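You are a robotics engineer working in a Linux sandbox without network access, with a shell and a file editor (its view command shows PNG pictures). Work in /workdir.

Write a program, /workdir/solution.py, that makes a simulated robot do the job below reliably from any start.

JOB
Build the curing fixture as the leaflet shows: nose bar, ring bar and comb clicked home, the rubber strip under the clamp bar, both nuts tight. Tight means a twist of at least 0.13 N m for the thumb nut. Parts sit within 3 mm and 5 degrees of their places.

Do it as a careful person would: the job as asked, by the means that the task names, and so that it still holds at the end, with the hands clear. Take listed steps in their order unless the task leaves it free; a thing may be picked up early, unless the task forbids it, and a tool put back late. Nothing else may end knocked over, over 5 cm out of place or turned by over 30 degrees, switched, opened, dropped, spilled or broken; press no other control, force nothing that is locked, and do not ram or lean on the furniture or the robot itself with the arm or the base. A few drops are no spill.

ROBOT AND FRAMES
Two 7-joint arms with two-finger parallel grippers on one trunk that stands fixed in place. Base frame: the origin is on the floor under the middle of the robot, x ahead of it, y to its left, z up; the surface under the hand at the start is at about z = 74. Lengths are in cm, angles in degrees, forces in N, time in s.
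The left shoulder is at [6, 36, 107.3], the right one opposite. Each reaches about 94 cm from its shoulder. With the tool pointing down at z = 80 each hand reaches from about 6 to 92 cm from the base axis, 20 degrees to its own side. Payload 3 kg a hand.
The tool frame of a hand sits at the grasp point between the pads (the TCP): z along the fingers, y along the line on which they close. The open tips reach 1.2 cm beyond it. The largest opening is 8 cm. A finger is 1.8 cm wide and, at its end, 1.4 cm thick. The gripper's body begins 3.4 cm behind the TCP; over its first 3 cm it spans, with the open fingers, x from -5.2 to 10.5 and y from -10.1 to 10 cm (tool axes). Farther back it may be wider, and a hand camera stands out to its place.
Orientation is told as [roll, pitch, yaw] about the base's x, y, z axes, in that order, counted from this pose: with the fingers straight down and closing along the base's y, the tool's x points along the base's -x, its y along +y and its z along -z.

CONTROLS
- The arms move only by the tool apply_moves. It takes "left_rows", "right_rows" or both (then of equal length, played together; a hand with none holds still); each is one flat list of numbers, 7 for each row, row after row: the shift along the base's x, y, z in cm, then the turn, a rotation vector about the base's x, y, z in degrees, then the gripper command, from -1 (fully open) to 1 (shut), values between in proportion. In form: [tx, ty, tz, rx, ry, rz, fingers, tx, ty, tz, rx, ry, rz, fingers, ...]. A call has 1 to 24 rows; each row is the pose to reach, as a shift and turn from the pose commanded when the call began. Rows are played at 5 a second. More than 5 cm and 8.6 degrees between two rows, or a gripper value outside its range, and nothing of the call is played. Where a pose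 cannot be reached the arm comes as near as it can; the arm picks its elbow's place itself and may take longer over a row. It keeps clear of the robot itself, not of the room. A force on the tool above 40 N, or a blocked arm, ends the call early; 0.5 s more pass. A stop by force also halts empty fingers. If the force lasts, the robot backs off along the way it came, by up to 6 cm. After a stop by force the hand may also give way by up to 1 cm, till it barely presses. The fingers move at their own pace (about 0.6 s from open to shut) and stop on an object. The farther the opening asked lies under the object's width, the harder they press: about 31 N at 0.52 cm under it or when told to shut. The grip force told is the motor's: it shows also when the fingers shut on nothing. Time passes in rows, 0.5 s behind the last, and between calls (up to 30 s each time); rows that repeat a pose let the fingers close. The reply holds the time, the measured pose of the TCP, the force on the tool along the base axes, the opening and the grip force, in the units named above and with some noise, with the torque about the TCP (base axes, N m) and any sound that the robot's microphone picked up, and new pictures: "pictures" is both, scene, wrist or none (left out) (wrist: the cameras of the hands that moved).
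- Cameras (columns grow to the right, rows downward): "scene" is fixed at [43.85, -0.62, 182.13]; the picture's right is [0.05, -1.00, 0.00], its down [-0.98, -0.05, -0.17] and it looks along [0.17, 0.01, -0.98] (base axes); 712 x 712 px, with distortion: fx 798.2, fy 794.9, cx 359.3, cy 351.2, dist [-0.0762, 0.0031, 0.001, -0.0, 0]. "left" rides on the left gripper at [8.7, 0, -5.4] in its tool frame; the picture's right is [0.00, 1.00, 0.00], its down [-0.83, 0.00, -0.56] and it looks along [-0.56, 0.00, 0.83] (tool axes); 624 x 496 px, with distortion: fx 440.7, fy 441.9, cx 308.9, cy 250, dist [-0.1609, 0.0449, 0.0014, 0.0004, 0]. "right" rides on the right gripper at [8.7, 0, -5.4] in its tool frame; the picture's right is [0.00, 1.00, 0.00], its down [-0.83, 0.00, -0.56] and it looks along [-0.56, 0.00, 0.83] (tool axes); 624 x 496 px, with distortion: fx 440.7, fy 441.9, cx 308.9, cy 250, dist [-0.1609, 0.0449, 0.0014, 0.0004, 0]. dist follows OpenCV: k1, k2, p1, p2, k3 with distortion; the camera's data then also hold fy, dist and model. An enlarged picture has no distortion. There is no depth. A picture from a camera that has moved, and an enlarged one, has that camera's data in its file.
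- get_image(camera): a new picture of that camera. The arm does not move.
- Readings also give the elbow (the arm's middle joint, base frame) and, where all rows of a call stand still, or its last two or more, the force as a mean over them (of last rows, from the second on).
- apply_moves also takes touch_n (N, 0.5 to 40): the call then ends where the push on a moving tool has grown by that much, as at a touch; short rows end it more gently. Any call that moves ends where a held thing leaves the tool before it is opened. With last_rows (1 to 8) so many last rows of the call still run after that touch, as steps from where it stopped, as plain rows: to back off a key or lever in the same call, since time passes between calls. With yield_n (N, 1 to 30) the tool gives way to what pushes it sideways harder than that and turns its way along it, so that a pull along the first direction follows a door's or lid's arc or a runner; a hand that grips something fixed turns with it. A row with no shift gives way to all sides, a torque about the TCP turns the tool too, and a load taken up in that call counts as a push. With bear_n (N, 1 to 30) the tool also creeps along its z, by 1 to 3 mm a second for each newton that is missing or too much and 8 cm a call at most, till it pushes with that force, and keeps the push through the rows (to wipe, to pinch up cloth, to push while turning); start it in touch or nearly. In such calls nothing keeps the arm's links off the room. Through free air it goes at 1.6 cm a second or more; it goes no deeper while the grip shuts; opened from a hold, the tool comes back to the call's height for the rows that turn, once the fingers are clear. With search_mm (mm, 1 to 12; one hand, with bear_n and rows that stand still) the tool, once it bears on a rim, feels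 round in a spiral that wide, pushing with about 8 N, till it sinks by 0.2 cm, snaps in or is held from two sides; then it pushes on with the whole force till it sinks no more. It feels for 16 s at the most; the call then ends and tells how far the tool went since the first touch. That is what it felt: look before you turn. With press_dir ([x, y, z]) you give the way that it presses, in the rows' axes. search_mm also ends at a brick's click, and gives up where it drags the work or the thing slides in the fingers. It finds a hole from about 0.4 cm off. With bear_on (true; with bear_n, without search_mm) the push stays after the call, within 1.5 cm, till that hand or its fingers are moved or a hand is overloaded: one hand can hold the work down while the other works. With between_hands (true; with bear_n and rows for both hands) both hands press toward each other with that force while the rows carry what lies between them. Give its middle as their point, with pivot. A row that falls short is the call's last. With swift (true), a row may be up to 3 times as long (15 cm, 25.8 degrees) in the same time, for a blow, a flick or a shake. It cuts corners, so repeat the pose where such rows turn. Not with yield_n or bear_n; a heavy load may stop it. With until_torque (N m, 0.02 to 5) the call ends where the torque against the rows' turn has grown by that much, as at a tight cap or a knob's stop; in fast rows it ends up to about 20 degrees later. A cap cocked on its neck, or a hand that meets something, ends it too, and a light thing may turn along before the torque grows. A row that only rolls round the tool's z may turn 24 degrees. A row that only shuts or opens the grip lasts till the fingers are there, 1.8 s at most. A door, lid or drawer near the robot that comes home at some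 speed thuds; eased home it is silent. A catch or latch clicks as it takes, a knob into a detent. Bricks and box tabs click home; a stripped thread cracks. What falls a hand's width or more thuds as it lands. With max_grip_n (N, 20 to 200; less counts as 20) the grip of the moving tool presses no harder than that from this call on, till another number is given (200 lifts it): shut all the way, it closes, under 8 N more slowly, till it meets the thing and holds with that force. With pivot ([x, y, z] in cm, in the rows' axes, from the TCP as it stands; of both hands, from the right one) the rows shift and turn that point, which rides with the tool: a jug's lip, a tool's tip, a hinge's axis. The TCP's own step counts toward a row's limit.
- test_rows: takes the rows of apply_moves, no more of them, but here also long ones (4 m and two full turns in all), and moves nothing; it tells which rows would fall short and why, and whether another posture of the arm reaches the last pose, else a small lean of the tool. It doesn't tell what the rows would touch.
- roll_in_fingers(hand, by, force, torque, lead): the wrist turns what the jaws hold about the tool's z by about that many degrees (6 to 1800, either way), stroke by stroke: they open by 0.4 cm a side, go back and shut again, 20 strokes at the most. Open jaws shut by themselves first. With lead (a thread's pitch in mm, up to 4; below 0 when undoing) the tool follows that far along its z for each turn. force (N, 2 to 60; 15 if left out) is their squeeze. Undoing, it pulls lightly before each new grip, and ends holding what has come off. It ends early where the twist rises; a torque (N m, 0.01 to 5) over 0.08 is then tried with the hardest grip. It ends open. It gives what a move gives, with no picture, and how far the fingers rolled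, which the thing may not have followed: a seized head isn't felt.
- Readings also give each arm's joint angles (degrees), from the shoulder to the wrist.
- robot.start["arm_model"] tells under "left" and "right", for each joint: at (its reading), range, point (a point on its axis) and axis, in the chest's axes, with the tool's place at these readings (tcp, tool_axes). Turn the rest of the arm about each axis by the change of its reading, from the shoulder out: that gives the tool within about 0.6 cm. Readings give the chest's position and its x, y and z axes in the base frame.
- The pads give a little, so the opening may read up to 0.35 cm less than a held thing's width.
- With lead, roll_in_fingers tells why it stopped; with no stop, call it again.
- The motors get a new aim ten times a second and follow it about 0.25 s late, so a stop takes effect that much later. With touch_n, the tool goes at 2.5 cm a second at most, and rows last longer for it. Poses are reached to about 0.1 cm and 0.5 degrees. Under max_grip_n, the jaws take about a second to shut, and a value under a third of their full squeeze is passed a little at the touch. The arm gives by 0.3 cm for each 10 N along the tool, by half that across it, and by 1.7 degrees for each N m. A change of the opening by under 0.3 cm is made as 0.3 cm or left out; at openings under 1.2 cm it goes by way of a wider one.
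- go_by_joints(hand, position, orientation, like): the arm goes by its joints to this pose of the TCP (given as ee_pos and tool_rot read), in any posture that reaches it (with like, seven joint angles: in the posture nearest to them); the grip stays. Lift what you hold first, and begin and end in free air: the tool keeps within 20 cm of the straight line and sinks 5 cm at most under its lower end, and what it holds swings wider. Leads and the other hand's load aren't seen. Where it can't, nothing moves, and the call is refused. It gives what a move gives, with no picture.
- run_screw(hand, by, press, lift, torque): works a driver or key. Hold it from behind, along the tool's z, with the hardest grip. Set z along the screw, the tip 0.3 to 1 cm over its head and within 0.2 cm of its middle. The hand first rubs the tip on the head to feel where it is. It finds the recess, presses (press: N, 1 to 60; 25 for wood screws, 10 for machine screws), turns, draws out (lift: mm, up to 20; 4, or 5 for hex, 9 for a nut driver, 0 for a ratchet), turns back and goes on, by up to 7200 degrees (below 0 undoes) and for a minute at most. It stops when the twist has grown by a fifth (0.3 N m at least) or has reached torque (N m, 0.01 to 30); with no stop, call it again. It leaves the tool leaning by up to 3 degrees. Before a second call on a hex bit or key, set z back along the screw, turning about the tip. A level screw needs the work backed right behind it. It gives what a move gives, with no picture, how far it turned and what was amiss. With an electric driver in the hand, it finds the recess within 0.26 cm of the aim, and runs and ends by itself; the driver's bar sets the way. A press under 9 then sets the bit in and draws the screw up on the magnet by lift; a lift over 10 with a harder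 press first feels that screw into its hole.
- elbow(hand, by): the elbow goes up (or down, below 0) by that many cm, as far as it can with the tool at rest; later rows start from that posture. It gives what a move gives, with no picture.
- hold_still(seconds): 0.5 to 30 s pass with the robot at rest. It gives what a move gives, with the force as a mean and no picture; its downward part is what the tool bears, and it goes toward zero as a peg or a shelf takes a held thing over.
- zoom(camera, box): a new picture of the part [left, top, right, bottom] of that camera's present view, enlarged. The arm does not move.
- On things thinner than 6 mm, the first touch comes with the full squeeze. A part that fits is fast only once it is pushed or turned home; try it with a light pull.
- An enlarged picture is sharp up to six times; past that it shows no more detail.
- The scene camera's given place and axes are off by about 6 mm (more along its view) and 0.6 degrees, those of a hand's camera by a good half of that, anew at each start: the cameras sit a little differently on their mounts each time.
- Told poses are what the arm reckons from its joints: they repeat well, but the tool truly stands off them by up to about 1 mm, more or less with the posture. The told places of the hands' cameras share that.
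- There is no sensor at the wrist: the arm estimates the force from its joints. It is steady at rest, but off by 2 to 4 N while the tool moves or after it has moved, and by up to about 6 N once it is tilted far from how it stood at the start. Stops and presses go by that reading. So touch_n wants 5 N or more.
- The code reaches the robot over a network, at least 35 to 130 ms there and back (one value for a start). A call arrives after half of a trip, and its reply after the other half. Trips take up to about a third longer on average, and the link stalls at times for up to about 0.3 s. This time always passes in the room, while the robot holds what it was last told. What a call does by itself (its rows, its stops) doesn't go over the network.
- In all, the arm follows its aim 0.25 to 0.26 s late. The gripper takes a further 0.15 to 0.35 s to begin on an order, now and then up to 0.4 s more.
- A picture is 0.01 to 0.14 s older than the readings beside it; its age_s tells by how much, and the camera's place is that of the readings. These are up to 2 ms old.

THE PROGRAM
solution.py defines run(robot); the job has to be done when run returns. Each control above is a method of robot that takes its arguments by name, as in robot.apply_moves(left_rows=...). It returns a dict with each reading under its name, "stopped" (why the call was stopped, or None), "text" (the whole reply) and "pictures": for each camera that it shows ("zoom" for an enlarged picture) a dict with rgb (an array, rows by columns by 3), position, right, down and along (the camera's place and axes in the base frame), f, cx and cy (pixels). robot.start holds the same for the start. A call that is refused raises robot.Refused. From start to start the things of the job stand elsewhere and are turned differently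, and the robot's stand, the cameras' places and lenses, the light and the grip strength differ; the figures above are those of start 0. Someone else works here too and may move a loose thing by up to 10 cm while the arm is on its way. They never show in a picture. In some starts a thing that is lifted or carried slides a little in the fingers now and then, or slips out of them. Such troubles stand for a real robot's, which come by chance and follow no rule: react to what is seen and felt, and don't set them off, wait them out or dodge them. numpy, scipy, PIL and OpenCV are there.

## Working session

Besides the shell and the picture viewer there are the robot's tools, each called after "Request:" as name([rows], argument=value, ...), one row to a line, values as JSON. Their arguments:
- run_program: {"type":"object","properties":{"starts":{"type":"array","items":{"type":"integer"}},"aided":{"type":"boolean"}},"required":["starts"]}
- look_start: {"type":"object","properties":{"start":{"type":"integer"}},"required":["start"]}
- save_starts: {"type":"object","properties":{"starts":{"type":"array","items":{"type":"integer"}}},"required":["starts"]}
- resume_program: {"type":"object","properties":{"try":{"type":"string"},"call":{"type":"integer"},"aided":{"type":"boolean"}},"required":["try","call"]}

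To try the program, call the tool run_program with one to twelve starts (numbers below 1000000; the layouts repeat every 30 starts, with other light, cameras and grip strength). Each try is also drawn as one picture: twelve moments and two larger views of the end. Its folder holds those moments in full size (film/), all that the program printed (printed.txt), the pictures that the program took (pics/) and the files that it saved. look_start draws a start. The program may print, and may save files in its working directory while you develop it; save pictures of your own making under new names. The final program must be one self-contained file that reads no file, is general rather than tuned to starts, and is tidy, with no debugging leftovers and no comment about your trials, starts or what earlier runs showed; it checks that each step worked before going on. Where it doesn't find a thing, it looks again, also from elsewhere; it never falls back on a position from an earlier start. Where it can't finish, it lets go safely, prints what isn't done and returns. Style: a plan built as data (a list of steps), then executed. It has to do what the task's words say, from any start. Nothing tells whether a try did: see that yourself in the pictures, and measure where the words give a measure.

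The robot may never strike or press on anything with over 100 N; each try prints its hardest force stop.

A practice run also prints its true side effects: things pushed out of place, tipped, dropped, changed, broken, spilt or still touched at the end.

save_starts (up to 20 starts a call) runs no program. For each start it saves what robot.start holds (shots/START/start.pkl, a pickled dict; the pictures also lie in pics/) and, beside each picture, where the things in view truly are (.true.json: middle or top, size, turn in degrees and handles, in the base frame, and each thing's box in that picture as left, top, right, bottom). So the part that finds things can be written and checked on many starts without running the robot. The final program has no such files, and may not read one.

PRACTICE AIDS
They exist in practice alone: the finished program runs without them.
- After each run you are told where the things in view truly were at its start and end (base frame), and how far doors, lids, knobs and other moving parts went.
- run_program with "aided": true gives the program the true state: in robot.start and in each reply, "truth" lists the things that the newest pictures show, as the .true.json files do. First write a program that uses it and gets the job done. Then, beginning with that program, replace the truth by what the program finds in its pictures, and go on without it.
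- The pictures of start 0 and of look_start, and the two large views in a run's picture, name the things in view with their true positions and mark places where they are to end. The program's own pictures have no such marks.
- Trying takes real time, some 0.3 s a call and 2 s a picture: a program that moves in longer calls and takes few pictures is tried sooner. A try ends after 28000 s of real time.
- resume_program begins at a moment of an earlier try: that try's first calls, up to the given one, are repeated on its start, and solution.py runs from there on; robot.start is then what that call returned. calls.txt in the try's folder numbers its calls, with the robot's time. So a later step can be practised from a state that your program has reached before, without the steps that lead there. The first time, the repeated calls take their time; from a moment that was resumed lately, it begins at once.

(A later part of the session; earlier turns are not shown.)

View /workdir/w/a.png

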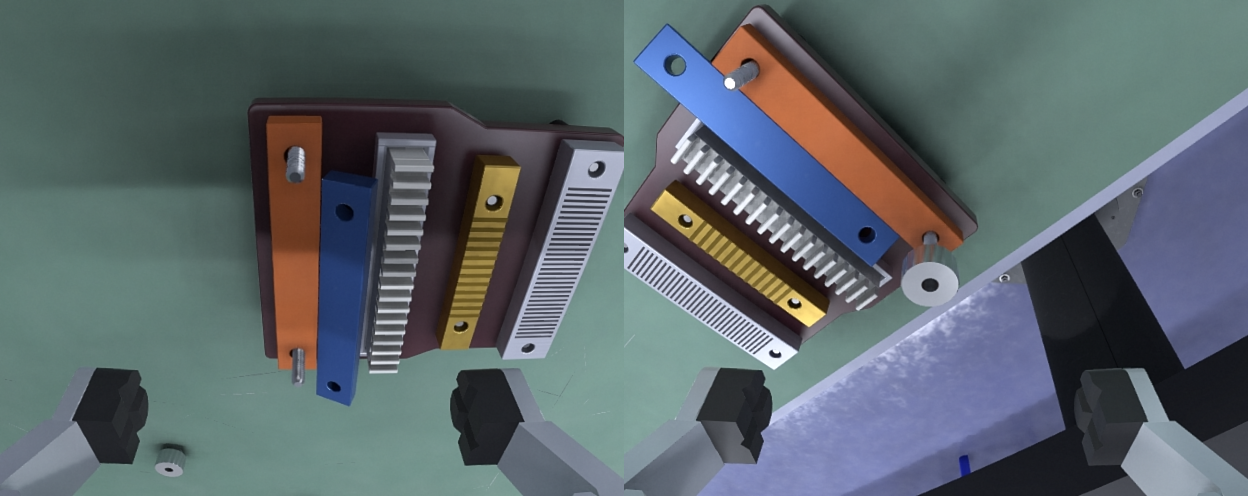

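```bash
cd /workdir; ls; wc -l src/*.py; cat src/h_job.py
```

```text
__pycache__
old
pics
runs
shots
solution.py
src
src_v1_backup
src_v2_backup
src_v3_backup
src_v5_backup
src_v6_backup
start0
w
   104 src/a_geom.py
   264 src/b_shapes.py
   216 src/c_vision.py
   353 src/d_bench.py
   281 src/e_arms.py
   162 src/f_place.py
   448 src/g_handle.py
   288 src/h_job.py
  2116 total
# ---------------------------------------------------------------- the job

CLICK_FORCE = 33.0      # the most that a part is pressed with
TIGHT_TORQUE = 0.22     # well over what the job asks, and under what the fingers can pass on
HOLD_FORCE = 12.0       # with which the plate is held down
ATTEMPTS = 12


class Job(Handler):
    """The steps of the leaflet."""

    def over_seat(self, seat, foot, grip, hands=HANDS):
        """The hand, and the tool's pose on the plate, for a part at this height over its seat."""
        plate = self.plate()
        if seat.kind is NUT:
            toward_middle = np.degrees(np.arctan2(seat.y, seat.x))
            yaws = [toward_middle + swing for swing in (0, -30, 30, -60, 60, -90, 90)]
        else:
            yaws = [0, 180]
        options = [(k / 4 * (seat.kind is NUT), hand, plate.pose @ seat.pose(foot) @ turn(z=yaw) @ grip)
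                   for hand in hands for k, yaw in enumerate(yaws)]
        _, hand, tool = min(options, key=lambda option: option[0] + strain(*option[1:]))
        return hand, inverse(plate.pose) @ tool

    def mount(self, seat):
        """Lays a part at its seat, as often as it takes till it is seen to sit there."""
        bench = self.bench
        for _ in range(6):
            if seat in bench.mounted:
                return
            place = self.plate().pose @ seat.pose(seat.laid)
            near = [part for part in bench.of_kind(seat.kind) if apart(part.pose, place) < 4 and not part.fallen]
            snapped_in = seat in CLICK_SEATS[:self.arms.latched]
            if near and not self.holder() and (snapped_in or self.sits(seat)):
                bench.remove(near[0])
                bench.mounted.append(seat)
            else:
                self.lay(seat)
        if seat not in bench.mounted:
            raise Trouble(f"the {seat.kind.name} does not sit at its place")

    def doubt(self, seat, why):
        """Counts a part as loose again: the next attempt looks at a nut anew, and lays any other part anew."""
        stuck = seat.kind is not NUT
        self.bench.mounted.remove(seat)
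        self.bench.note(Thing(seat.kind, self.plate().pose @ seat.pose(seat.laid), sure=stuck, fallen=stuck))
        raise Trouble(f"the {seat.kind.name} {why}")

    def lay(self, seat):
        """Lays a part onto its pins or studs, or into its pocket."""
        arms = self.arms
        hand = self.fetch(seat.kind)
        load = arms.load[hand]
        _, tool = self.over_seat(seat, seat.laid, inverse(load.pose), [hand])
        part, mouth = tool @ load.pose, seat.mouth - seat.laid
        self.travel(hand, self.plate().pose @ shift(z=mouth + 0.9) @ tool)
        for _ in range(2):
            view = arms.look(hand)
            self.sight_load(hand, view)
            goal = self.sight_plate(hand, view) @ part @ inverse(load.pose)
            arms.settle(hand, shift(z=mouth + 0.25) @ goal)
        self.lower(hand, goal, mouth)
        arms.rise(hand, 0.025 * max(0, arms.push(hand)) + seat.drop)
        self.bench.note(replace(arms.release(hand, 0.38), sure=False))
        arms.rise(hand, 3)

    def lower(self, hand, goal, mouth):
        """Lets the load sink to the goal under a light push, feeling for the way in if it sits on the rim."""
        arms, searched = self.arms, False
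        close, latched = min(0.25, mouth / 2), arms.latched
        for _ in range(6):
            before = arms.pose(hand)[2, 3] - goal[2, 3]
            arms.play(hand, [arms.aim[hand]] * int(5 + 4 * before), bear_n=10)
            left = arms.pose(hand)[2, 3] - goal[2, 3]
            if left > close and before - left < 0.1 and not searched and arms.latched <= latched:
                arms.play(hand, [arms.aim[hand]] * 3, bear_n=10, search_mm=3)
                left, searched = arms.pose(hand)[2, 3] - goal[2, 3], True
            if left < close or arms.latched > latched:
                return
        arms.load[hand].sure = False
        raise Trouble(f"the {arms.load[hand].kind.name} does not go in")

    def sight_seat(self, hand, seat):
        """Looks at a seat; gives the plate's pose and the height of its part's foot, or None if none sits there."""
        view, shape = self.arms.look(hand), seat.kind.shape
        plate = self.sight_plate(hand, view)
        expected = plate @ seat.pose((seat.foot + seat.laid) / 2)
        if seat.kind is NUT:
            start = search_pose([view], shape, expected, grid(z=(0.4, 0.04)), 0.05)
            spread = [0.01, 0.01, 0.3, 0.1, 0.1, 0]
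        else:
            start, spread = expected, [0.1, 0.1, 0.1, 0.5, 1, 1]
        pocket = PLATE.shape.placed_solids(plate, -0.03) if seat.kind is COMB else ()
        seen = fit_pose([view], shape, start, spread, pocket, (0.12, 0.08, 0.05))
        miss, foot = offset(expected, seen), (inverse(plate) @ seen)[2, 3] - seat.kind.size[2] / 2
        square = np.abs(miss[:2]).max() < 0.25 and np.abs(miss[3:]).max() < 3
        in_place = square and seat.foot - 0.2 < foot < seat.laid + 0.2
        return plate, foot if in_place and support([view], shape, seen, pocket) > 0.55 else None

    def sits(self, seat):
        """Whether a part is seen to sit at its seat, from above or else from aside."""
        lower_hand = min(HANDS, key=lambda hand: apart(self.arms.aim[hand], self.plate().pose))
        for swing in (0, 40):
            hand, tool = self.over_seat(seat, seat.laid, shift(z=6) @ turn(z=swing) @ DOWN, [lower_hand])
            self.arms.asked[hand] = 8.0
            self.travel(hand, self.plate().pose @ tool)
            if self.sight_seat(hand, seat)[1] is not None:
                return True
        return False

    def click(self, seat):
        """Presses this part home, and the earlier ones again where a catch was heard to let go."""
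        self.mount(seat)
        due = CLICK_SEATS[:CLICK_SEATS.index(seat) + 1]
        for each in due[min(self.arms.latched, len(due) - 1):] + due:
            if self.arms.latched < len(due):
                self.press(each)
        if self.arms.latched < len(due):
            self.doubt(seat, "has not clicked")

    def press(self, seat):
        """Presses on a part with the shut fingers till it is heard to snap in."""
        arms = self.arms
        hand, tool = self.over_seat(seat, seat.foot, shift(z=seat.kind.size[2] / 2) @ leaning(0))
        self.travel(hand, self.plate().pose @ shift(z=4) @ tool)
        top = self.sight_plate(hand, arms.look(hand)) @ tool
        arms.asked[hand] = 0.0
        arms.bear_down(hand, top, CLICK_FORCE)
        arms.rise(hand, 4)

    def run_down(self, seat):
        """Spins a nut down its stud till it nearly bears on the clamp bar."""
        arms = self.arms
        self.mount(seat)
        for _ in range(6):
            hand, tool = self.over_seat(seat, seat.foot, grip_pose(Thing(NUT, np.eye(4))))
            arms.asked[hand] = 8.0
            self.travel(hand, self.plate().pose @ shift(z=4) @ tool)
            plate, foot = self.sight_seat(hand, seat)
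            if foot is None:
                self.doubt(seat, "is not on its stud")
            if foot < seat.foot + 0.04:
                return
            tool = plate @ shift(z=foot - seat.foot) @ tool
            arms.asked[hand] = NUT.size[1] + 0.9
            arms.move(hand, shift(z=2) @ tool, step=0.7)
            arms.descend(hand, tool)
            arms.settle(hand, tool)
            turns = min((foot - seat.foot) / THREAD_PITCH, 5)
            reply = arms.spin(hand, by=360 * turns, force=15, torque=0.1, lead=10 * THREAD_PITCH)
            if foot - reply["fingers rolled"] / 360 * THREAD_PITCH < seat.foot + (0.1 if reply["stopped"] else 0.02):
                return
        raise Trouble("the thumb nut does not run down")

    def stance(self, seat):
        """The hand to twist a nut with, its pose on the plate, and that of the other hand on the nose bar."""
        plate, nut, options = self.plate().pose, seat.pose(seat.foot), []
        for x, lean in itertools.product((-3, 0, 3), (30, 22)):
            rest = shift(x, NOSE_SEAT.y, NOSE_SEAT.foot + NOSE_BAR.size[2])
            yaw = np.degrees(np.arctan2(*(rest - nut)[1::-1, 3]))
            hand = "left" if (plate @ (nut - rest))[1, 3] > 0 else "right"
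            grip, press = nut @ grip_pose(Thing(NUT, np.eye(4)), yaw), rest @ turn(z=yaw + 180) @ leaning(lean)
            cost = (30 - lean) / 4 - (plate @ rest)[0, 3] / 3 + self.effort(other(hand), plate @ press)
            options.append((cost, hand, grip, press))
        return min(options, key=lambda option: option[0])[1:]

    def tighten(self, seat):
        """One hand holds the plate down by the nose bar while the other twists the nut."""
        arms, plate = self.arms, self.plate()
        hand, grip, press = self.stance(seat)
        helper = other(hand)
        self.failed.append(plate.pose @ press)
        arms.asked[hand], arms.asked[helper] = 8.0, 0.0
        self.travel(hand, plate.pose @ shift(z=4) @ grip)
        self.travel(helper, plate.pose @ shift(z=4) @ press, alone=False)
        try:
            arms.bear_down(helper, self.sight_plate(hand, arms.look(hand)) @ press, 0.6 * HOLD_FORCE)
            arms.play(helper, [arms.aim[helper]] * 5, bear_n=HOLD_FORCE, bear_on=True, press_dir=[0, 0, -1])
            pose = self.sight_plate(hand, arms.look(hand))
            arms.asked[hand] = NUT.size[1] + 0.9
            arms.move(hand, pose @ shift(z=2) @ grip, step=0.7)
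            arms.descend(hand, pose @ grip)
            self.twist(hand, pose @ grip @ turn(z=-20))
            self.failed.pop()
        finally:
            arms.set_fingers(hand, NUT.size[1] + 0.9)
            arms.rise(hand, 5)
            arms.rise(helper, 5)
            self.park(helper)

    def twist(self, hand, start):
        """Stroke by stroke, till the nut has twice been felt to withstand the full twist at rest."""
        arms, slack, withstood = self.arms, [], 0
        stroke = [start @ turn(z=angle) for angle in range(2, 42, 2)]
        for _ in range(24):
            arms.settle(hand, start)
            slack.append(arms.torque(hand))
            if arms.push(other(hand)) < HOLD_FORCE / 2:
                raise Trouble("the plate is not held down")
            arms.grip(hand, NUT.size[1])
            if arms.play(hand, stroke, until_torque=TIGHT_TORQUE)["stopped"]:
                for _ in range(4):
                    arms.play(hand, [arms.aim[hand] @ turn(z=1.5)] * 3)
                    if arms.torque(hand) - np.mean(slack) > TIGHT_TORQUE:
                        withstood += 1
                        break
            if withstood == 2:
                return
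            arms.set_fingers(hand, NUT.size[1] + 0.9)
        raise Trouble("the thumb nut does not get tight")

    def clear_hands(self):
        for hand in HANDS:
            self.park(hand)

    def recover(self):
        """Lets go of what is not meant to be held, lifts the hands and doubts the plate's place."""
        arms = self.arms
        while arms.dropped:
            lost = arms.dropped.pop()
            self.bench.note(replace(lost, pose=level(lost.pose, lost.resting_height), sure=False))
        for hand in HANDS:
            if not arms.load[hand] and arms.asked[hand] < arms.opening(hand) - 0.3:
                arms.set_fingers(hand, arms.opening(hand) + 0.6)
            arms.aim[hand] = arms.pose(hand)
            if arms.aim[hand][2, 3] < BENCH + 10:
                arms.rise(hand, 5)
        for hand in sorted(HANDS, key=lambda hand: arms.aim[hand][2, 2], reverse=True):
            self.park(hand)
        if self.bench.plate:
            self.bench.plate.sure = False

    def carry_out(self, action, arguments):
        """Tries a step till it has worked, and else gives its last trouble; a fit to nothing raises ValueError."""
        trouble = None
        for _ in range(ATTEMPTS):
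            try:
                if trouble:
                    self.recover()
                action(self, *arguments)
                return None
            except (Trouble, self.arms.robot.Refused, ValueError) as error:
                trouble = error
                print(f"  {trouble}")
        return trouble

    def leave_safely(self):
        self.recover()
        while hand := self.holder():
            self.put_down(hand, self.free_spot(hand, self.site[:2, 3]))
        self.clear_hands()


PLAN = [
    ("find the plate and the parts", Job.survey),
    ("stand the plate where both hands reach it", Job.place_plate),
    ("check the left camera against the plate", Job.calibrate, "left"),
    ("check the right camera against the plate", Job.calibrate, "right"),
    ("lay the nose bar on its pins", Job.mount, NOSE_SEAT),
    ("click the nose bar home", Job.click, NOSE_SEAT),
    ("lay the ring bar on its pins", Job.mount, RING_SEAT),
    ("click the ring bar home", Job.click, RING_SEAT),
    ("stand the comb in its pocket", Job.mount, COMB_SEAT),
    ("click the comb home", Job.click, COMB_SEAT),
    ("lay the rubber strip over the studs", Job.mount, STRIP_SEAT),
    ("lay the clamp bar on the strip", Job.mount, CLAMP_SEAT),
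    ("set the first nut on its stud", Job.mount, NUT_SEATS[0]),
    ("run the first nut down", Job.run_down, NUT_SEATS[0]),
    ("set the second nut on its stud", Job.mount, NUT_SEATS[1]),
    ("run the second nut down", Job.run_down, NUT_SEATS[1]),
    ("tighten the first nut", Job.tighten, NUT_SEATS[0]),
    ("tighten the second nut", Job.tighten, NUT_SEATS[1]),
    ("try the first nut again", Job.tighten, NUT_SEATS[0]),
    ("make sure that all catches still hold", Job.click, COMB_SEAT),
    ("take the hands clear", Job.clear_hands),
]


def run(robot):
    job = Job(robot)
    for number, (name, action, *arguments) in enumerate(PLAN):
        print(name)
        trouble = job.carry_out(action, arguments)
        if trouble:
            job.carry_out(Job.leave_safely, ())
            print(f"Stopped: {trouble}. Not done: " + "; ".join(step[0] for step in PLAN[number:]))
            return
    print("The fixture is built.")
```

```bash
cd /workdir; cat src/a_geom.py src/b_shapes.py
```

```text
"""Builds the curing fixture of the leaflet with two arms and their hand cameras."""
import itertools
from dataclasses import dataclass, field, replace

import cv2
import numpy as np
from scipy import ndimage
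from scipy.optimize import least_squares
from scipy.spatial.transform import Rotation


class Trouble(Exception):
    """Something did not turn out as the step expected."""


# ---------------------------------------------------------------- poses (4 x 4, cm, degrees)


def shift(x=0.0, y=0.0, z=0.0):
    pose = np.eye(4)
    pose[:3, 3] = x, y, z
    return pose


def turn(x=0.0, y=0.0, z=0.0):
    """The pose that turns by this rotation vector."""
    pose = np.eye(4)
    pose[:3, :3] = cv2.Rodrigues(np.radians([x, y, z]).astype(float))[0]
    return pose


def nudge(six):
    """The pose made of a shift (first three numbers) and a rotation vector (last three)."""
    return shift(*six[:3]) @ turn(*six[3:])


def inverse(pose):
    back = np.eye(4)
    back[:3, :3] = pose[:3, :3].T
    back[:3, 3] = -pose[:3, :3].T @ pose[:3, 3]
    return back


def carry(pose, points):
    return np.asarray(points, float) @ pose[:3, :3].T + pose[:3, 3]


def rotation_vector(pose):
    return Rotation.from_matrix(pose[:3, :3]).as_rotvec(degrees=True)


def offset(a, b):
    """The six numbers that nudge pose a onto pose b."""
    step = inverse(a) @ b
    return np.r_[step[:3, 3], rotation_vector(step)]


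def difference(a, b):
    """Distance and angle between two poses."""
    six = offset(a, b)
    return np.linalg.norm(six[:3]), np.linalg.norm(six[3:])


def apart(a, b):
    """Distance between two poses, seen from above."""
    return np.linalg.norm((a - b)[:2, 3])


def heading(pose):
    """Direction of the pose's x axis, seen from above."""
    return np.degrees(np.arctan2(pose[1, 0], pose[0, 0]))


def at_height(pose, z):
    return shift(z=z - pose[2, 3]) @ pose


def level(pose, z):
    return shift(pose[0, 3], pose[1, 3], z) @ turn(z=heading(pose))


def unit(vectors):
    vectors = np.asarray(vectors, float)
    return vectors / np.maximum(np.linalg.norm(vectors, axis=-1, keepdims=True), 1e-9)


def wrap(angle, period=360.0):
    return (angle + period / 2) % period - period / 2


def corners(pose, half):
    return carry(pose, np.array(list(itertools.product((-1, 1), repeat=3))) * half)


def box_points(low, high, step):
    """Points all over the surface of a box."""
    axes = [np.linspace(a, b, 1 + int(np.ceil((b - a) / step))) for a, b in zip(low, high)]
    points = np.array(list(itertools.product(*axes)))
    return points[(np.isclose(points, low) | np.isclose(points, high)).any(1)]


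DOWN = turn(y=180)      # the tool with its fingers straight down and closing along y


# ---------------------------------------------------------------- the kit, as the leaflet draws it

BENCH = 74.0            # height of the bench top
PLATE_HEIGHT = 2.7      # of the plate's face over the bench
STUD_HEIGHT = 2.44      # over the plate's face, like the next two
PIN_HEIGHT = 0.73
POCKET_HEIGHT = 0.62
POCKET_WIDTH = 1.76
POCKET_Y = -1.4
THREAD_PITCH = 0.08
TIPPED = 52             # the roll of a nut that rests on the edges of its collar and its head
TIPPED_SIZE = (1.88, 2.2, 1.82)
GREY = (0.18, 0.09, 0.35)   # a colour: log of red over green, of blue over green and of brightness, less the bench's


class Shape:
    """Edge points to look for in pictures, and boxes that hide what lies behind them."""

    def __init__(self):
        self.points, self.tangents = np.zeros((0, 3)), np.zeros((0, 3))
        self.radii = np.zeros(0)        # not 0 on a rod, whose edge lies this far to the side
        self.solids = []

    def add(self, points, tangents, radius=0.0):
        self.points = np.vstack([self.points, points])
        self.tangents = np.vstack([self.tangents, unit(np.broadcast_to(tangents, np.shape(points)))])
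        self.radii = np.r_[self.radii, np.full(len(points), radius)]

    def line(self, a, b, radius=0.0, step=0.2):
        a, b = np.array(a, float), np.array(b, float)
        count = max(1, round(np.linalg.norm(b - a) / step))
        self.add(a + np.outer((np.arange(count) + 0.5) / count, b - a), b - a, radius)

    def rectangle(self, half_x, low_y, high_y, z):
        for x in (-half_x, half_x):
            self.line((x, low_y, z), (x, high_y, z), step=0.12)
        for y in (low_y, high_y):
            self.line((-half_x, y, z), (half_x, y, z))

    def circle(self, x, y, z, radius, count):
        angle = np.linspace(0, 2 * np.pi, count, endpoint=False)
        c, s = np.cos(angle), np.sin(angle)
        self.add(np.c_[x + radius * c, y + radius * s, np.full(count, z)], np.c_[-s, c, np.zeros(count)])

    def rod(self, x, y, low, high, radius):
        for side in (-radius, radius):
            self.line((x, y, low), (x, y, high), side, step=0.12)

    def solid(self, low, high):
        self.solids.append((shift(*np.add(low, high) / 2), np.subtract(high, low) / 2))

    def cylinder(self, low, high, radius):
        half = np.array([0.96 * radius, 0.26 * radius, (high - low) / 2])
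        self.solids += [(shift(z=(low + high) / 2) @ turn(z=angle), half) for angle in range(0, 180, 30)]

    def placed_solids(self, pose, grow=0.0):
        return [(pose @ place, half + grow) for place, half in self.solids]

    def joined(self, other, pose):
        """A new shape: this one with the other one added at the pose."""
        shape = Shape()
        shape.points = np.vstack([self.points, carry(pose, other.points)])
        shape.tangents = np.vstack([self.tangents, other.tangents @ pose[:3, :3].T])
        shape.radii = np.r_[self.radii, other.radii]
        shape.solids = self.solids + other.placed_solids(pose)
        return shape


def plate_shape():
    """Origin in the middle of the face; x along the bars, y toward the nose bar's pins."""
    shape = Shape()
    for z in (0, -0.7):
        shape.line((-5.0, -6.19, z), (5.0, -6.19, z))
        shape.line((-4.4, 6.19, z), (4.4, 6.19, z))
        for s in (-1, 1):
            shape.line((5.49 * s, -5.7, z), (5.49 * s, -0.1, z))
            shape.line((5.49 * s, 0, z), (4.89 * s, 1.2, z))
            shape.line((4.89 * s, 1.3, z), (4.89 * s, 5.7, z))
    for s in (-1, 1):
        for x, y in ((4.0, 4.8), (2.7, 1.6)):
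            shape.rod(s * x, y, 0.08, 0.5, 0.25)
            shape.circle(s * x, y, PIN_HEIGHT, 0.155, 10)
            shape.solid((s * x - 0.12, y - 0.12, 0), (s * x + 0.12, y + 0.12, PIN_HEIGHT))
        shape.rod(4.2 * s, -4.7, 0.1, STUD_HEIGHT - 0.3, 0.255)
        shape.circle(4.2 * s, -4.7, STUD_HEIGHT, 0.15, 10)
        shape.solid((4.2 * s - 0.15, -4.85, 0), (4.2 * s + 0.15, -4.55, STUD_HEIGHT))
    front, back = POCKET_Y - POCKET_WIDTH / 2, POCKET_Y + POCKET_WIDTH / 2
    for z in (0, POCKET_HEIGHT):
        shape.rectangle(4.63, front, back, z)
    shape.solid((-5.49, -6.19, -0.7), (5.49, 0, 0))
    shape.solid((-4.89, -6.19, -0.7), (4.89, 6.19, 0))
    for s in (-1, 1):
        shape.solid((-4.63, POCKET_Y + 0.78 * s - 0.1, 0), (4.63, POCKET_Y + 0.78 * s + 0.1, POCKET_HEIGHT))
        shape.solid((4.53 * s - 0.1, front, 0), (4.53 * s + 0.1, back, POCKET_HEIGHT))
    return shape


def bar_shape(size, hole_x, hole_radius):
    half = np.array(size) / 2 - 0.01
    shape = Shape()
    for z in (-half[2], half[2]):
        shape.rectangle(half[0], -half[1], half[1], z)
        for s in (-1, 1):
            shape.circle(s * hole_x, 0, z, hole_radius, 20)
    for sx, sy in itertools.product((-1, 1), repeat=2):
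        shape.line(half * (sx, sy, -1), half * (sx, sy, 1), step=0.15)
    shape.solid(-half, half)
    return shape


def comb_shape():
    """Teeth along +z."""
    shape = Shape()
    for s in (-1, 1):
        shape.line((-4.2, 0.52 * s, -0.87), (4.2, 0.52 * s, -0.87))
        for x, z in ((4.27, -0.87), (4.3, 0.4)):
            shape.line((x * s, -0.45, z), (x * s, 0.45, z), step=0.12)
        for x in (-4.3, 4.3):
            shape.line((x, 0.54 * s, -0.8), (x, 0.54 * s, 0.4), step=0.12)
    for x in np.arange(-8, 9) * 0.526:
        for s in (-1, 1):
            shape.line((x + 0.085 * s, -0.45, 0.88), (x + 0.085 * s, 0.45, 0.88), step=0.45)
            for y in (-0.54, 0.54):
                shape.line((x + 0.1 * s, y, 0.45), (x + 0.1 * s, y, 0.8))
    shape.solid((-4.3, -0.54, -0.87), (4.3, 0.54, 0.87))
    return shape


def nut_shape():
    """A knurled head on a collar, with the thread along z."""
    shape = Shape()
    for z, radius, count in ((0.7, 0.277, 24), (0.7, 0.92, 48), (-0.3, 0.92, 48), (-0.7, 0.54, 32), (-0.7, 0.33, 24)):
        shape.circle(0, 0, z, radius, count)
    for low, high, radius in ((-0.3, 0.7, 0.92), (-0.7, -0.3, 0.54)):
        shape.rod(0, 0, low + 0.08, high - 0.08, radius + 0.015)
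        shape.cylinder(low, high, radius)
    return shape


@dataclass(eq=False)
class Kind:
    """A kind of part: origin in its middle, x along it, z up when it is built in."""
    name: str
    size: tuple
    shape: Shape
    colour: tuple
    rolls: tuple            # the turns about x in which it can lie and look different
    grip_height: float      # of the finger tips over its foot
    striped: bool = False   # on its upper face
    count: int = 1


def bar(name, size, hole_x, colour, grip_height=0.25, striped=False):
    return Kind(name, size, bar_shape(size, hole_x, 0.29), colour, (0, 90), grip_height, striped)


NOSE_BAR = bar("nose bar", (9.3, 2.0, 0.9), 4.0, GREY, striped=True)
RING_BAR = bar("ring bar", (8.04, 1.22, 0.9), 2.7, (0.33, -0.61, 0.0), 0.5, striped=True)
STRIP = bar("rubber strip", (10.4, 1.62, 0.8), 4.2, (0.68, -0.31, 0.0))
CLAMP_BAR = bar("clamp bar", (10.4, 1.6, 0.8), 4.2, (-0.17, 0.54, -0.16))
COMB = Kind("comb", (8.6, 1.1, 1.8), comb_shape(), GREY, (0, 90, -90, 180), 0.85)
NUT = Kind("thumb nut", (1.88, 1.88, 1.4), nut_shape(), GREY, (0, TIPPED, 90, 180), 0.55, count=2)
PLATE = Kind("plate", (11.0, 12.4, 2 * PLATE_HEIGHT), plate_shape(), (0.38, 0.14, -0.3), (0,), PLATE_HEIGHT + 0.15)
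KINDS = (PLATE, NOSE_BAR, RING_BAR, COMB, STRIP, CLAMP_BAR, NUT)


@dataclass(eq=False)
class Thing:
    """A part somewhere; it lies rolled about the x axis of its pose."""
    kind: Kind
    pose: np.ndarray
    roll: int = 0
    score: float = 0.0      # how well a picture bore it out
    mounted: list = field(default_factory=list)     # of the plate: the seats that have their parts
    sure: bool = True       # False where it may have moved since it was seen
    fallen: bool = False    # may lie askew, on or against other things
    in_view: tuple = ()     # of a load: its pose in the camera's frame, and how the camera saw it at that pose

    @property
    def size(self):
        if self.roll == TIPPED:
            return np.array(TIPPED_SIZE)
        return np.abs(turn(x=self.roll)[:3, :3]) @ self.kind.size

    @property
    def round(self):
        return self.kind is NUT and self.roll % 180 == 0

    @property
    def on_edge(self):
        return self.kind is NUT and not self.round

    @property
    def width(self):
        """Where the fingers take it; they take the plate by the comb's pocket."""
        across = level(self.pose, 0)[:3, 1] @ self.pose[:3, :3]
        return {PLATE: POCKET_WIDTH, NUT: NUT.size[0]}.get(self.kind, np.abs(across) @ self.size)

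    @property
    def resting_height(self):
        return BENCH + self.size[2] / 2

    @property
    def shape(self):
        shape = Shape().joined(self.kind.shape, turn(x=self.roll))
        for seat in self.mounted:
            shape = shape.joined(seat.kind.shape, seat.pose(seat.foot))
        return shape

    def pieces(self):
        """The boxes that it takes up, each (colour, pose, half size)."""
        if self.kind is not PLATE:
            return [(self.kind.colour, self.pose, self.size / 2)]
        pieces = []
        for pose, half in PLATE.shape.placed_solids(self.pose):
            if half[:2].max() < 0.2:    # a pin or stud, of which the shape has only the core
                half = np.r_[0.26, 0.26, half[2]]
            pieces.append((PLATE.colour if half[1] > 2 else GREY, pose, half))
        for seat in self.mounted:
            pieces.append((seat.kind.colour, self.pose @ seat.pose(seat.foot), np.divide(seat.kind.size, 2)))
        return pieces


def postures(kind, pose):
    """The things of this kind that rest on the bench in some way at about this pose."""
    for roll in kind.rolls:
        thing = Thing(kind, pose, roll)
        for yaw in range(0, 360, 90 if kind is PLATE else 45 if thing.on_edge else 360):
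            yield Thing(kind, level(pose, thing.resting_height) @ turn(z=yaw), roll)


def fallen(kind, pose, score):
    """The thing whose shape has this pose."""
    if kind is NUT:
        x, y, z = pose[:3, 2]
        pose = shift(*pose[:3, 3]) @ turn(z=np.degrees(np.arctan2(x, -y))) @ turn(x=np.degrees(np.arccos(z)))
    roll = max((0, 90, 180, -90), key=lambda roll: (pose @ turn(x=-roll))[2, 2])
    return Thing(kind, pose @ turn(x=-roll), roll, score, fallen=True)


@dataclass(frozen=True)
class Seat:
    """A part's place on the plate."""
    kind: Kind
    x: float
    y: float
    foot: float     # height of the part's foot over the plate's face when it is home
    laid: float     # the same when it has only been laid on
    mouth: float    # height of the pins, studs or pocket that take it
    drop: float = 0.0   # it is let go this much higher, where the fingers have room to open

    def pose(self, foot):
        return shift(self.x, self.y, foot + self.kind.size[2] / 2)


NOSE_SEAT = Seat(NOSE_BAR, 0, 4.8, 0.07, 0.2, PIN_HEIGHT)
RING_SEAT = Seat(RING_BAR, 0, 1.6, 0.07, 0.2, PIN_HEIGHT, drop=0.33)
COMB_SEAT = Seat(COMB, 0, POCKET_Y, 0.07, 0.2, POCKET_HEIGHT)
STRIP_SEAT = Seat(STRIP, 0, -4.7, 0.0, 0.0, STUD_HEIGHT)
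CLAMP_SEAT = Seat(CLAMP_BAR, 0, -4.7, 0.8, 0.8, STUD_HEIGHT)
NUT_SEATS = [Seat(NUT, x, -4.7, 1.66, 2.12, STUD_HEIGHT) for x in (-4.2, 4.2)]
CLICK_SEATS = [NOSE_SEAT, RING_SEAT, COMB_SEAT]
```

```bash
cd /workdir; cat src/c_vision.py
```

```text
# ---------------------------------------------------------------- pictures and edge fitting


class View:
    """A picture with its camera; `mount` corrects the told place of the camera."""

    def __init__(self, picture, mount, fingers=()):
        self.fingers = list(fingers)    # solids that stand in the view
        self.rgb = np.asarray(picture["rgb"])
        self.told = shift(*picture["position"])
        axes = np.array([picture["right"], picture["down"], picture["along"]], float).T
        self.told[:3, :3] = Rotation.from_matrix(axes).as_matrix()
        self.pose = self.told @ mount
        self.focal = np.array([picture["f"], picture.get("fy", picture["f"])], float)
        self.centre = np.array([picture["cx"], picture["cy"]], float)
        self.dist = np.array(picture.get("dist", np.zeros(5)), float)
        self.size = np.array(self.rgb.shape[1::-1])
        self._smooth = {}

    def pixels(self, local):
        """Pixels of points given in the camera's frame."""
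        depth = np.maximum(local[..., 2], 1e-3)
        x, y = local[..., 0] / depth, local[..., 1] / depth
        if self.dist.any():
            k1, k2, p1, p2, k3 = self.dist
            r2 = np.minimum(x * x + y * y, 1.5)
            gain = 1 + r2 * (k1 + r2 * (k2 + r2 * k3))
            x, y = (x * gain + 2 * p1 * x * y + p2 * (r2 + 2 * x * x),
                    y * gain + p1 * (r2 + 2 * y * y) + 2 * p2 * x * y)
        return np.stack([x, y], -1) * self.focal + self.centre

    def project(self, points):
        return self.pixels(carry(inverse(self.pose), points))

    def inside(self, pixels, margin=0):
        return np.all((pixels >= margin) & (pixels <= self.size - 1 - margin), axis=-1)

    def smooth(self, blur):
        """Log brightness and two colour ratios: a shadow changes little but the first."""
        blur = round(max(blur, 0.8) * 4) / 4
        if blur not in self._smooth:
            r, g, b = np.moveaxis(np.log(cv2.GaussianBlur(self.rgb.astype(np.float32), (0, 0), blur) + 30), -1, 0)
            self._smooth[blur] = np.dstack([(r + g + b) / 3, 2.5 * (r - g), 1.2 * (b - (r + g) / 2)])
        return self._smooth[blur]

    def colours(self):
        """Log of red over green, of blue over green and of brightness."""
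        r, g, b = np.moveaxis(np.log(cv2.GaussianBlur(self.rgb.astype(np.float32), (0, 0), 1.2) + 12), -1, 0)
        return np.dstack([r - g, b - g, (r + g + b) / 3])

    def depths(self, solids):
        """For each pixel of an enlarged picture, the depth at which it meets the first of the solids."""
        pixels = np.indices(self.size).T.reshape(-1, 2)
        ways = np.c_[(pixels - self.centre) / self.focal, np.ones(len(pixels))] @ self.pose[:3, :3].T
        return np.minimum(first_hits(self.pose[:3, 3], ways, solids), 1000).reshape(self.size[::-1]).astype(np.float32)


def sample(image, pixels):
    flat = pixels.reshape(-1, 2).astype(np.float32)
    count = len(flat)
    flat = np.vstack([flat, np.zeros((-count % 1024, 2), np.float32)]).reshape(-1, 1024, 2)
    values = cv2.remap(image, flat, None, cv2.INTER_LINEAR, borderMode=cv2.BORDER_REPLICATE)
    return values.reshape(-1, *image.shape[2:])[:count].reshape(*pixels.shape[:-1], *image.shape[2:])


def first_hits(starts, ways, solids):
    """After how many lengths each way from its start meets the first of the solids, each (pose, half size)."""
    starts, ways = np.atleast_2d(starts, ways)
    hits = np.full(max(len(starts), len(ways)) if len(ways) else 0, np.inf)
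    for pose, half in solids:
        start, way = carry(inverse(pose), starts).T, pose[:3, :3].T @ ways.T
        way[np.abs(way) < 1e-9] = 1e-9
        a, b = (-half[:, None] - start) / way, (half[:, None] - start) / way
        near, far = np.minimum(a, b).max(0), np.maximum(a, b).min(0)
        hits = np.where((near < far) & (far > 0), np.minimum(hits, near), hits)
    return hits


def hidden(eye, points, solids):
    return first_hits(eye, points - eye, solids) < 1


def visible_edges(view, shape, pose, blockers=()):
    """Edge points that the view should show, with their tangents, in the shape's frame."""
    eye = carry(inverse(pose), view.pose[:3, 3])
    points = shape.points + shape.radii[:, None] * unit(np.cross(shape.tangents, eye - shape.points))
    keep = view.inside(view.project(carry(pose, points)), 4) & (carry(inverse(view.pose) @ pose, points)[:, 2] > 1)
    keep &= np.abs(np.sum(unit(points - eye) * shape.tangents, 1)) < 0.96
    keep &= ~hidden(eye, points, shape.placed_solids(np.eye(4), -0.03))
    keep &= ~hidden(view.pose[:3, 3], carry(pose, points), view.fingers + list(blockers))
    return points[keep], shape.tangents[keep]


def edge_normals(view, local, local_tangents):
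    pixels = view.pixels(local)
    along = unit(view.pixels(local + 0.01 * local_tangents) - pixels)
    return pixels, np.stack([-along[..., 1], along[..., 0]], -1)


@dataclass
class Matches:
    """Edge points of a shape and the picture's edges that were found beside them."""
    view: View
    points: np.ndarray
    normals: np.ndarray
    targets: np.ndarray
    found: np.ndarray
    scale: np.ndarray       # pixels a cm

    def misses(self, pose, camera=None):
        """How far, in cm, each point lies from its edge."""
        local = carry(inverse(self.view.pose if camera is None else camera) @ pose, self.points)
        return (np.sum(self.view.pixels(local) * self.normals, 1) - self.targets) / self.scale


def match_edges(view, shape, pose, reach, blockers=()):
    """Looks across each visible edge point, up to `reach` cm, for the picture's edge."""
    points, tangents = visible_edges(view, shape, pose, blockers)
    if not len(points):
        return None
    to_camera = inverse(view.pose) @ pose
    local = carry(to_camera, points)
    pixels, normals = edge_normals(view, local, tangents @ to_camera[:3, :3].T)
    scale = view.focal[0] / local[:, 2]
    blur = max(1.0, 0.015 * np.median(scale))
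    span = np.maximum(reach * scale, 2.0)
    steps = np.arange(-np.ceil(span.max()) - 2, np.ceil(span.max()) + 3)
    along = normals[:, ::-1] * [1, -1]
    lines = pixels[:, None] + steps[:, None] * normals[:, None]
    profile = sum(sample(view.smooth(blur), lines + k * blur * along[:, None]) for k in (-2, -1, 0, 1, 2)) / 5
    slope = np.linalg.norm(profile[:, 2:] - profile[:, :-2], axis=2) * blur
    left, mid, right = slope[:, :-2], slope[:, 1:-1], slope[:, 2:]
    offset = steps[2:-2] + 0.5 * (left - right) / np.minimum(left - 2 * mid + right, -1e-9)
    peak = (mid >= left) & (mid > right) & (mid > 0.045) & (np.abs(steps[2:-2]) <= span[:, None])
    worth = np.where(peak, np.sqrt(mid) * np.exp(-np.minimum((offset / span[:, None]) ** 2, 9)), 0)
    best = worth.argmax(1)
    rows = np.arange(len(points))
    found = worth[rows, best] > 0
    targets = np.sum(pixels * normals, 1) + np.where(found, offset[rows, best], 0)
    return Matches(view, points, normals, targets, found, scale)


def adjust(match, misses, spread, start=None, reaches=(0.25, 0.15, 0.08, 0.05)):
    """Robust least squares over parameters whose prior spread is given (0 keeps one fixed).

    match(x, reach) gives a list of Matches; misses(x, matches) their misses in cm.
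    """
    spread = np.asarray(spread, float)
    free = np.flatnonzero(spread)
    x = np.zeros(len(spread)) if start is None else np.array(start, float)
    for reach in reaches:
        matches = match(x, reach)
        found = np.concatenate([m.found for m in matches] + [np.zeros(0, bool)])
        if found.sum() < 8:
            break
        for _ in range(4):
            miss = misses(x, matches)
            slopes = np.stack([(misses(x + 1e-3 * np.eye(len(x))[i], matches) - miss) / 1e-3 for i in free], 1)
            weight = found / (1 + (miss / (0.3 * reach)) ** 2) ** 2 / 0.04 ** 2
            normal = slopes.T @ (slopes * weight[:, None]) + np.diag(spread[free] ** -2.0)
            x[free] -= np.linalg.solve(normal, slopes.T @ (weight * miss) + x[free] / spread[free] ** 2)
    return x


def fit_pose(views, shape, pose, spread, blockers=(), reaches=(0.25, 0.15, 0.08, 0.05)):
    """Moves the shape, about its own axes, onto the edges in the views."""
    def match(x, reach):
        return [m for v in views if (m := match_edges(v, shape, pose @ nudge(x), reach, blockers))]

    def misses(x, matches):
        moved = pose @ nudge(x)
        return np.concatenate([m.misses(moved) for m in matches])

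    return pose @ nudge(adjust(match, misses, spread, reaches=reaches))


def support(views, shape, pose, blockers=(), within=0.045):
    """The share of the visible edge points that lie on an edge of the pictures."""
    hits = [m.found & (np.abs(m.misses(pose)) < np.maximum(within, 1.4 / m.scale))
            for v in views if (m := match_edges(v, shape, pose, within, blockers))]
    hits = np.concatenate(hits + [np.zeros(0, bool)])
    return hits.sum() / max(len(hits), 20)


def contrasts(view, shape, pose, nudges, grain, blockers=()):
    """For each nudged pose, how much contrast its edges meet within about `grain` cm."""
    points, tangents = visible_edges(view, shape, pose, blockers)
    if len(points) < 8:
        return np.zeros(len(nudges))
    every = max(1, len(points) // 160)
    points, tangents = points[::every], tangents[::every]
    to_camera = inverse(view.pose) @ pose
    blur = max(1.0, 0.6 * grain * view.focal[0] / np.median(carry(to_camera, points)[:, 2]))
    image = view.smooth(blur)
    scores = []
    for batch in np.array_split(nudges, 1 + len(nudges) // 1000):
        axes = to_camera[:3, :3] @ Rotation.from_rotvec(batch[:, 3:], degrees=True).as_matrix()
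        local = points @ axes.transpose(0, 2, 1) + carry(to_camera, batch[:, :3])[:, None]
        pixels, normals = edge_normals(view, local, tangents @ axes.transpose(0, 2, 1))
        step = np.linalg.norm(sample(image, pixels + blur * normals) - sample(image, pixels - blur * normals), axis=2)
        scores.append(np.mean(step / (step + 0.2) * view.inside(pixels), 1))
    return np.concatenate(scores)


def search_pose(views, shape, pose, nudges, grain, blockers=()):
    """Of the nudged poses, the one whose edges meet the most contrast."""
    scores = sum(contrasts(view, shape, pose, nudges, grain, blockers) for view in views)
    return pose @ nudge(nudges[scores.argmax()]) if scores.any() else pose


def grid(x=(0, 1), y=(0, 1), z=(0, 1), roll=(0, 1), pitch=(0, 1), yaw=(0, 1)):
    """All nudges within each (range, step)."""
    axes = [np.arange(-round(span / step), round(span / step) + 1) * step for span, step in (x, y, z, roll, pitch, yaw)]
    return np.array(list(itertools.product(*axes)), float)
```

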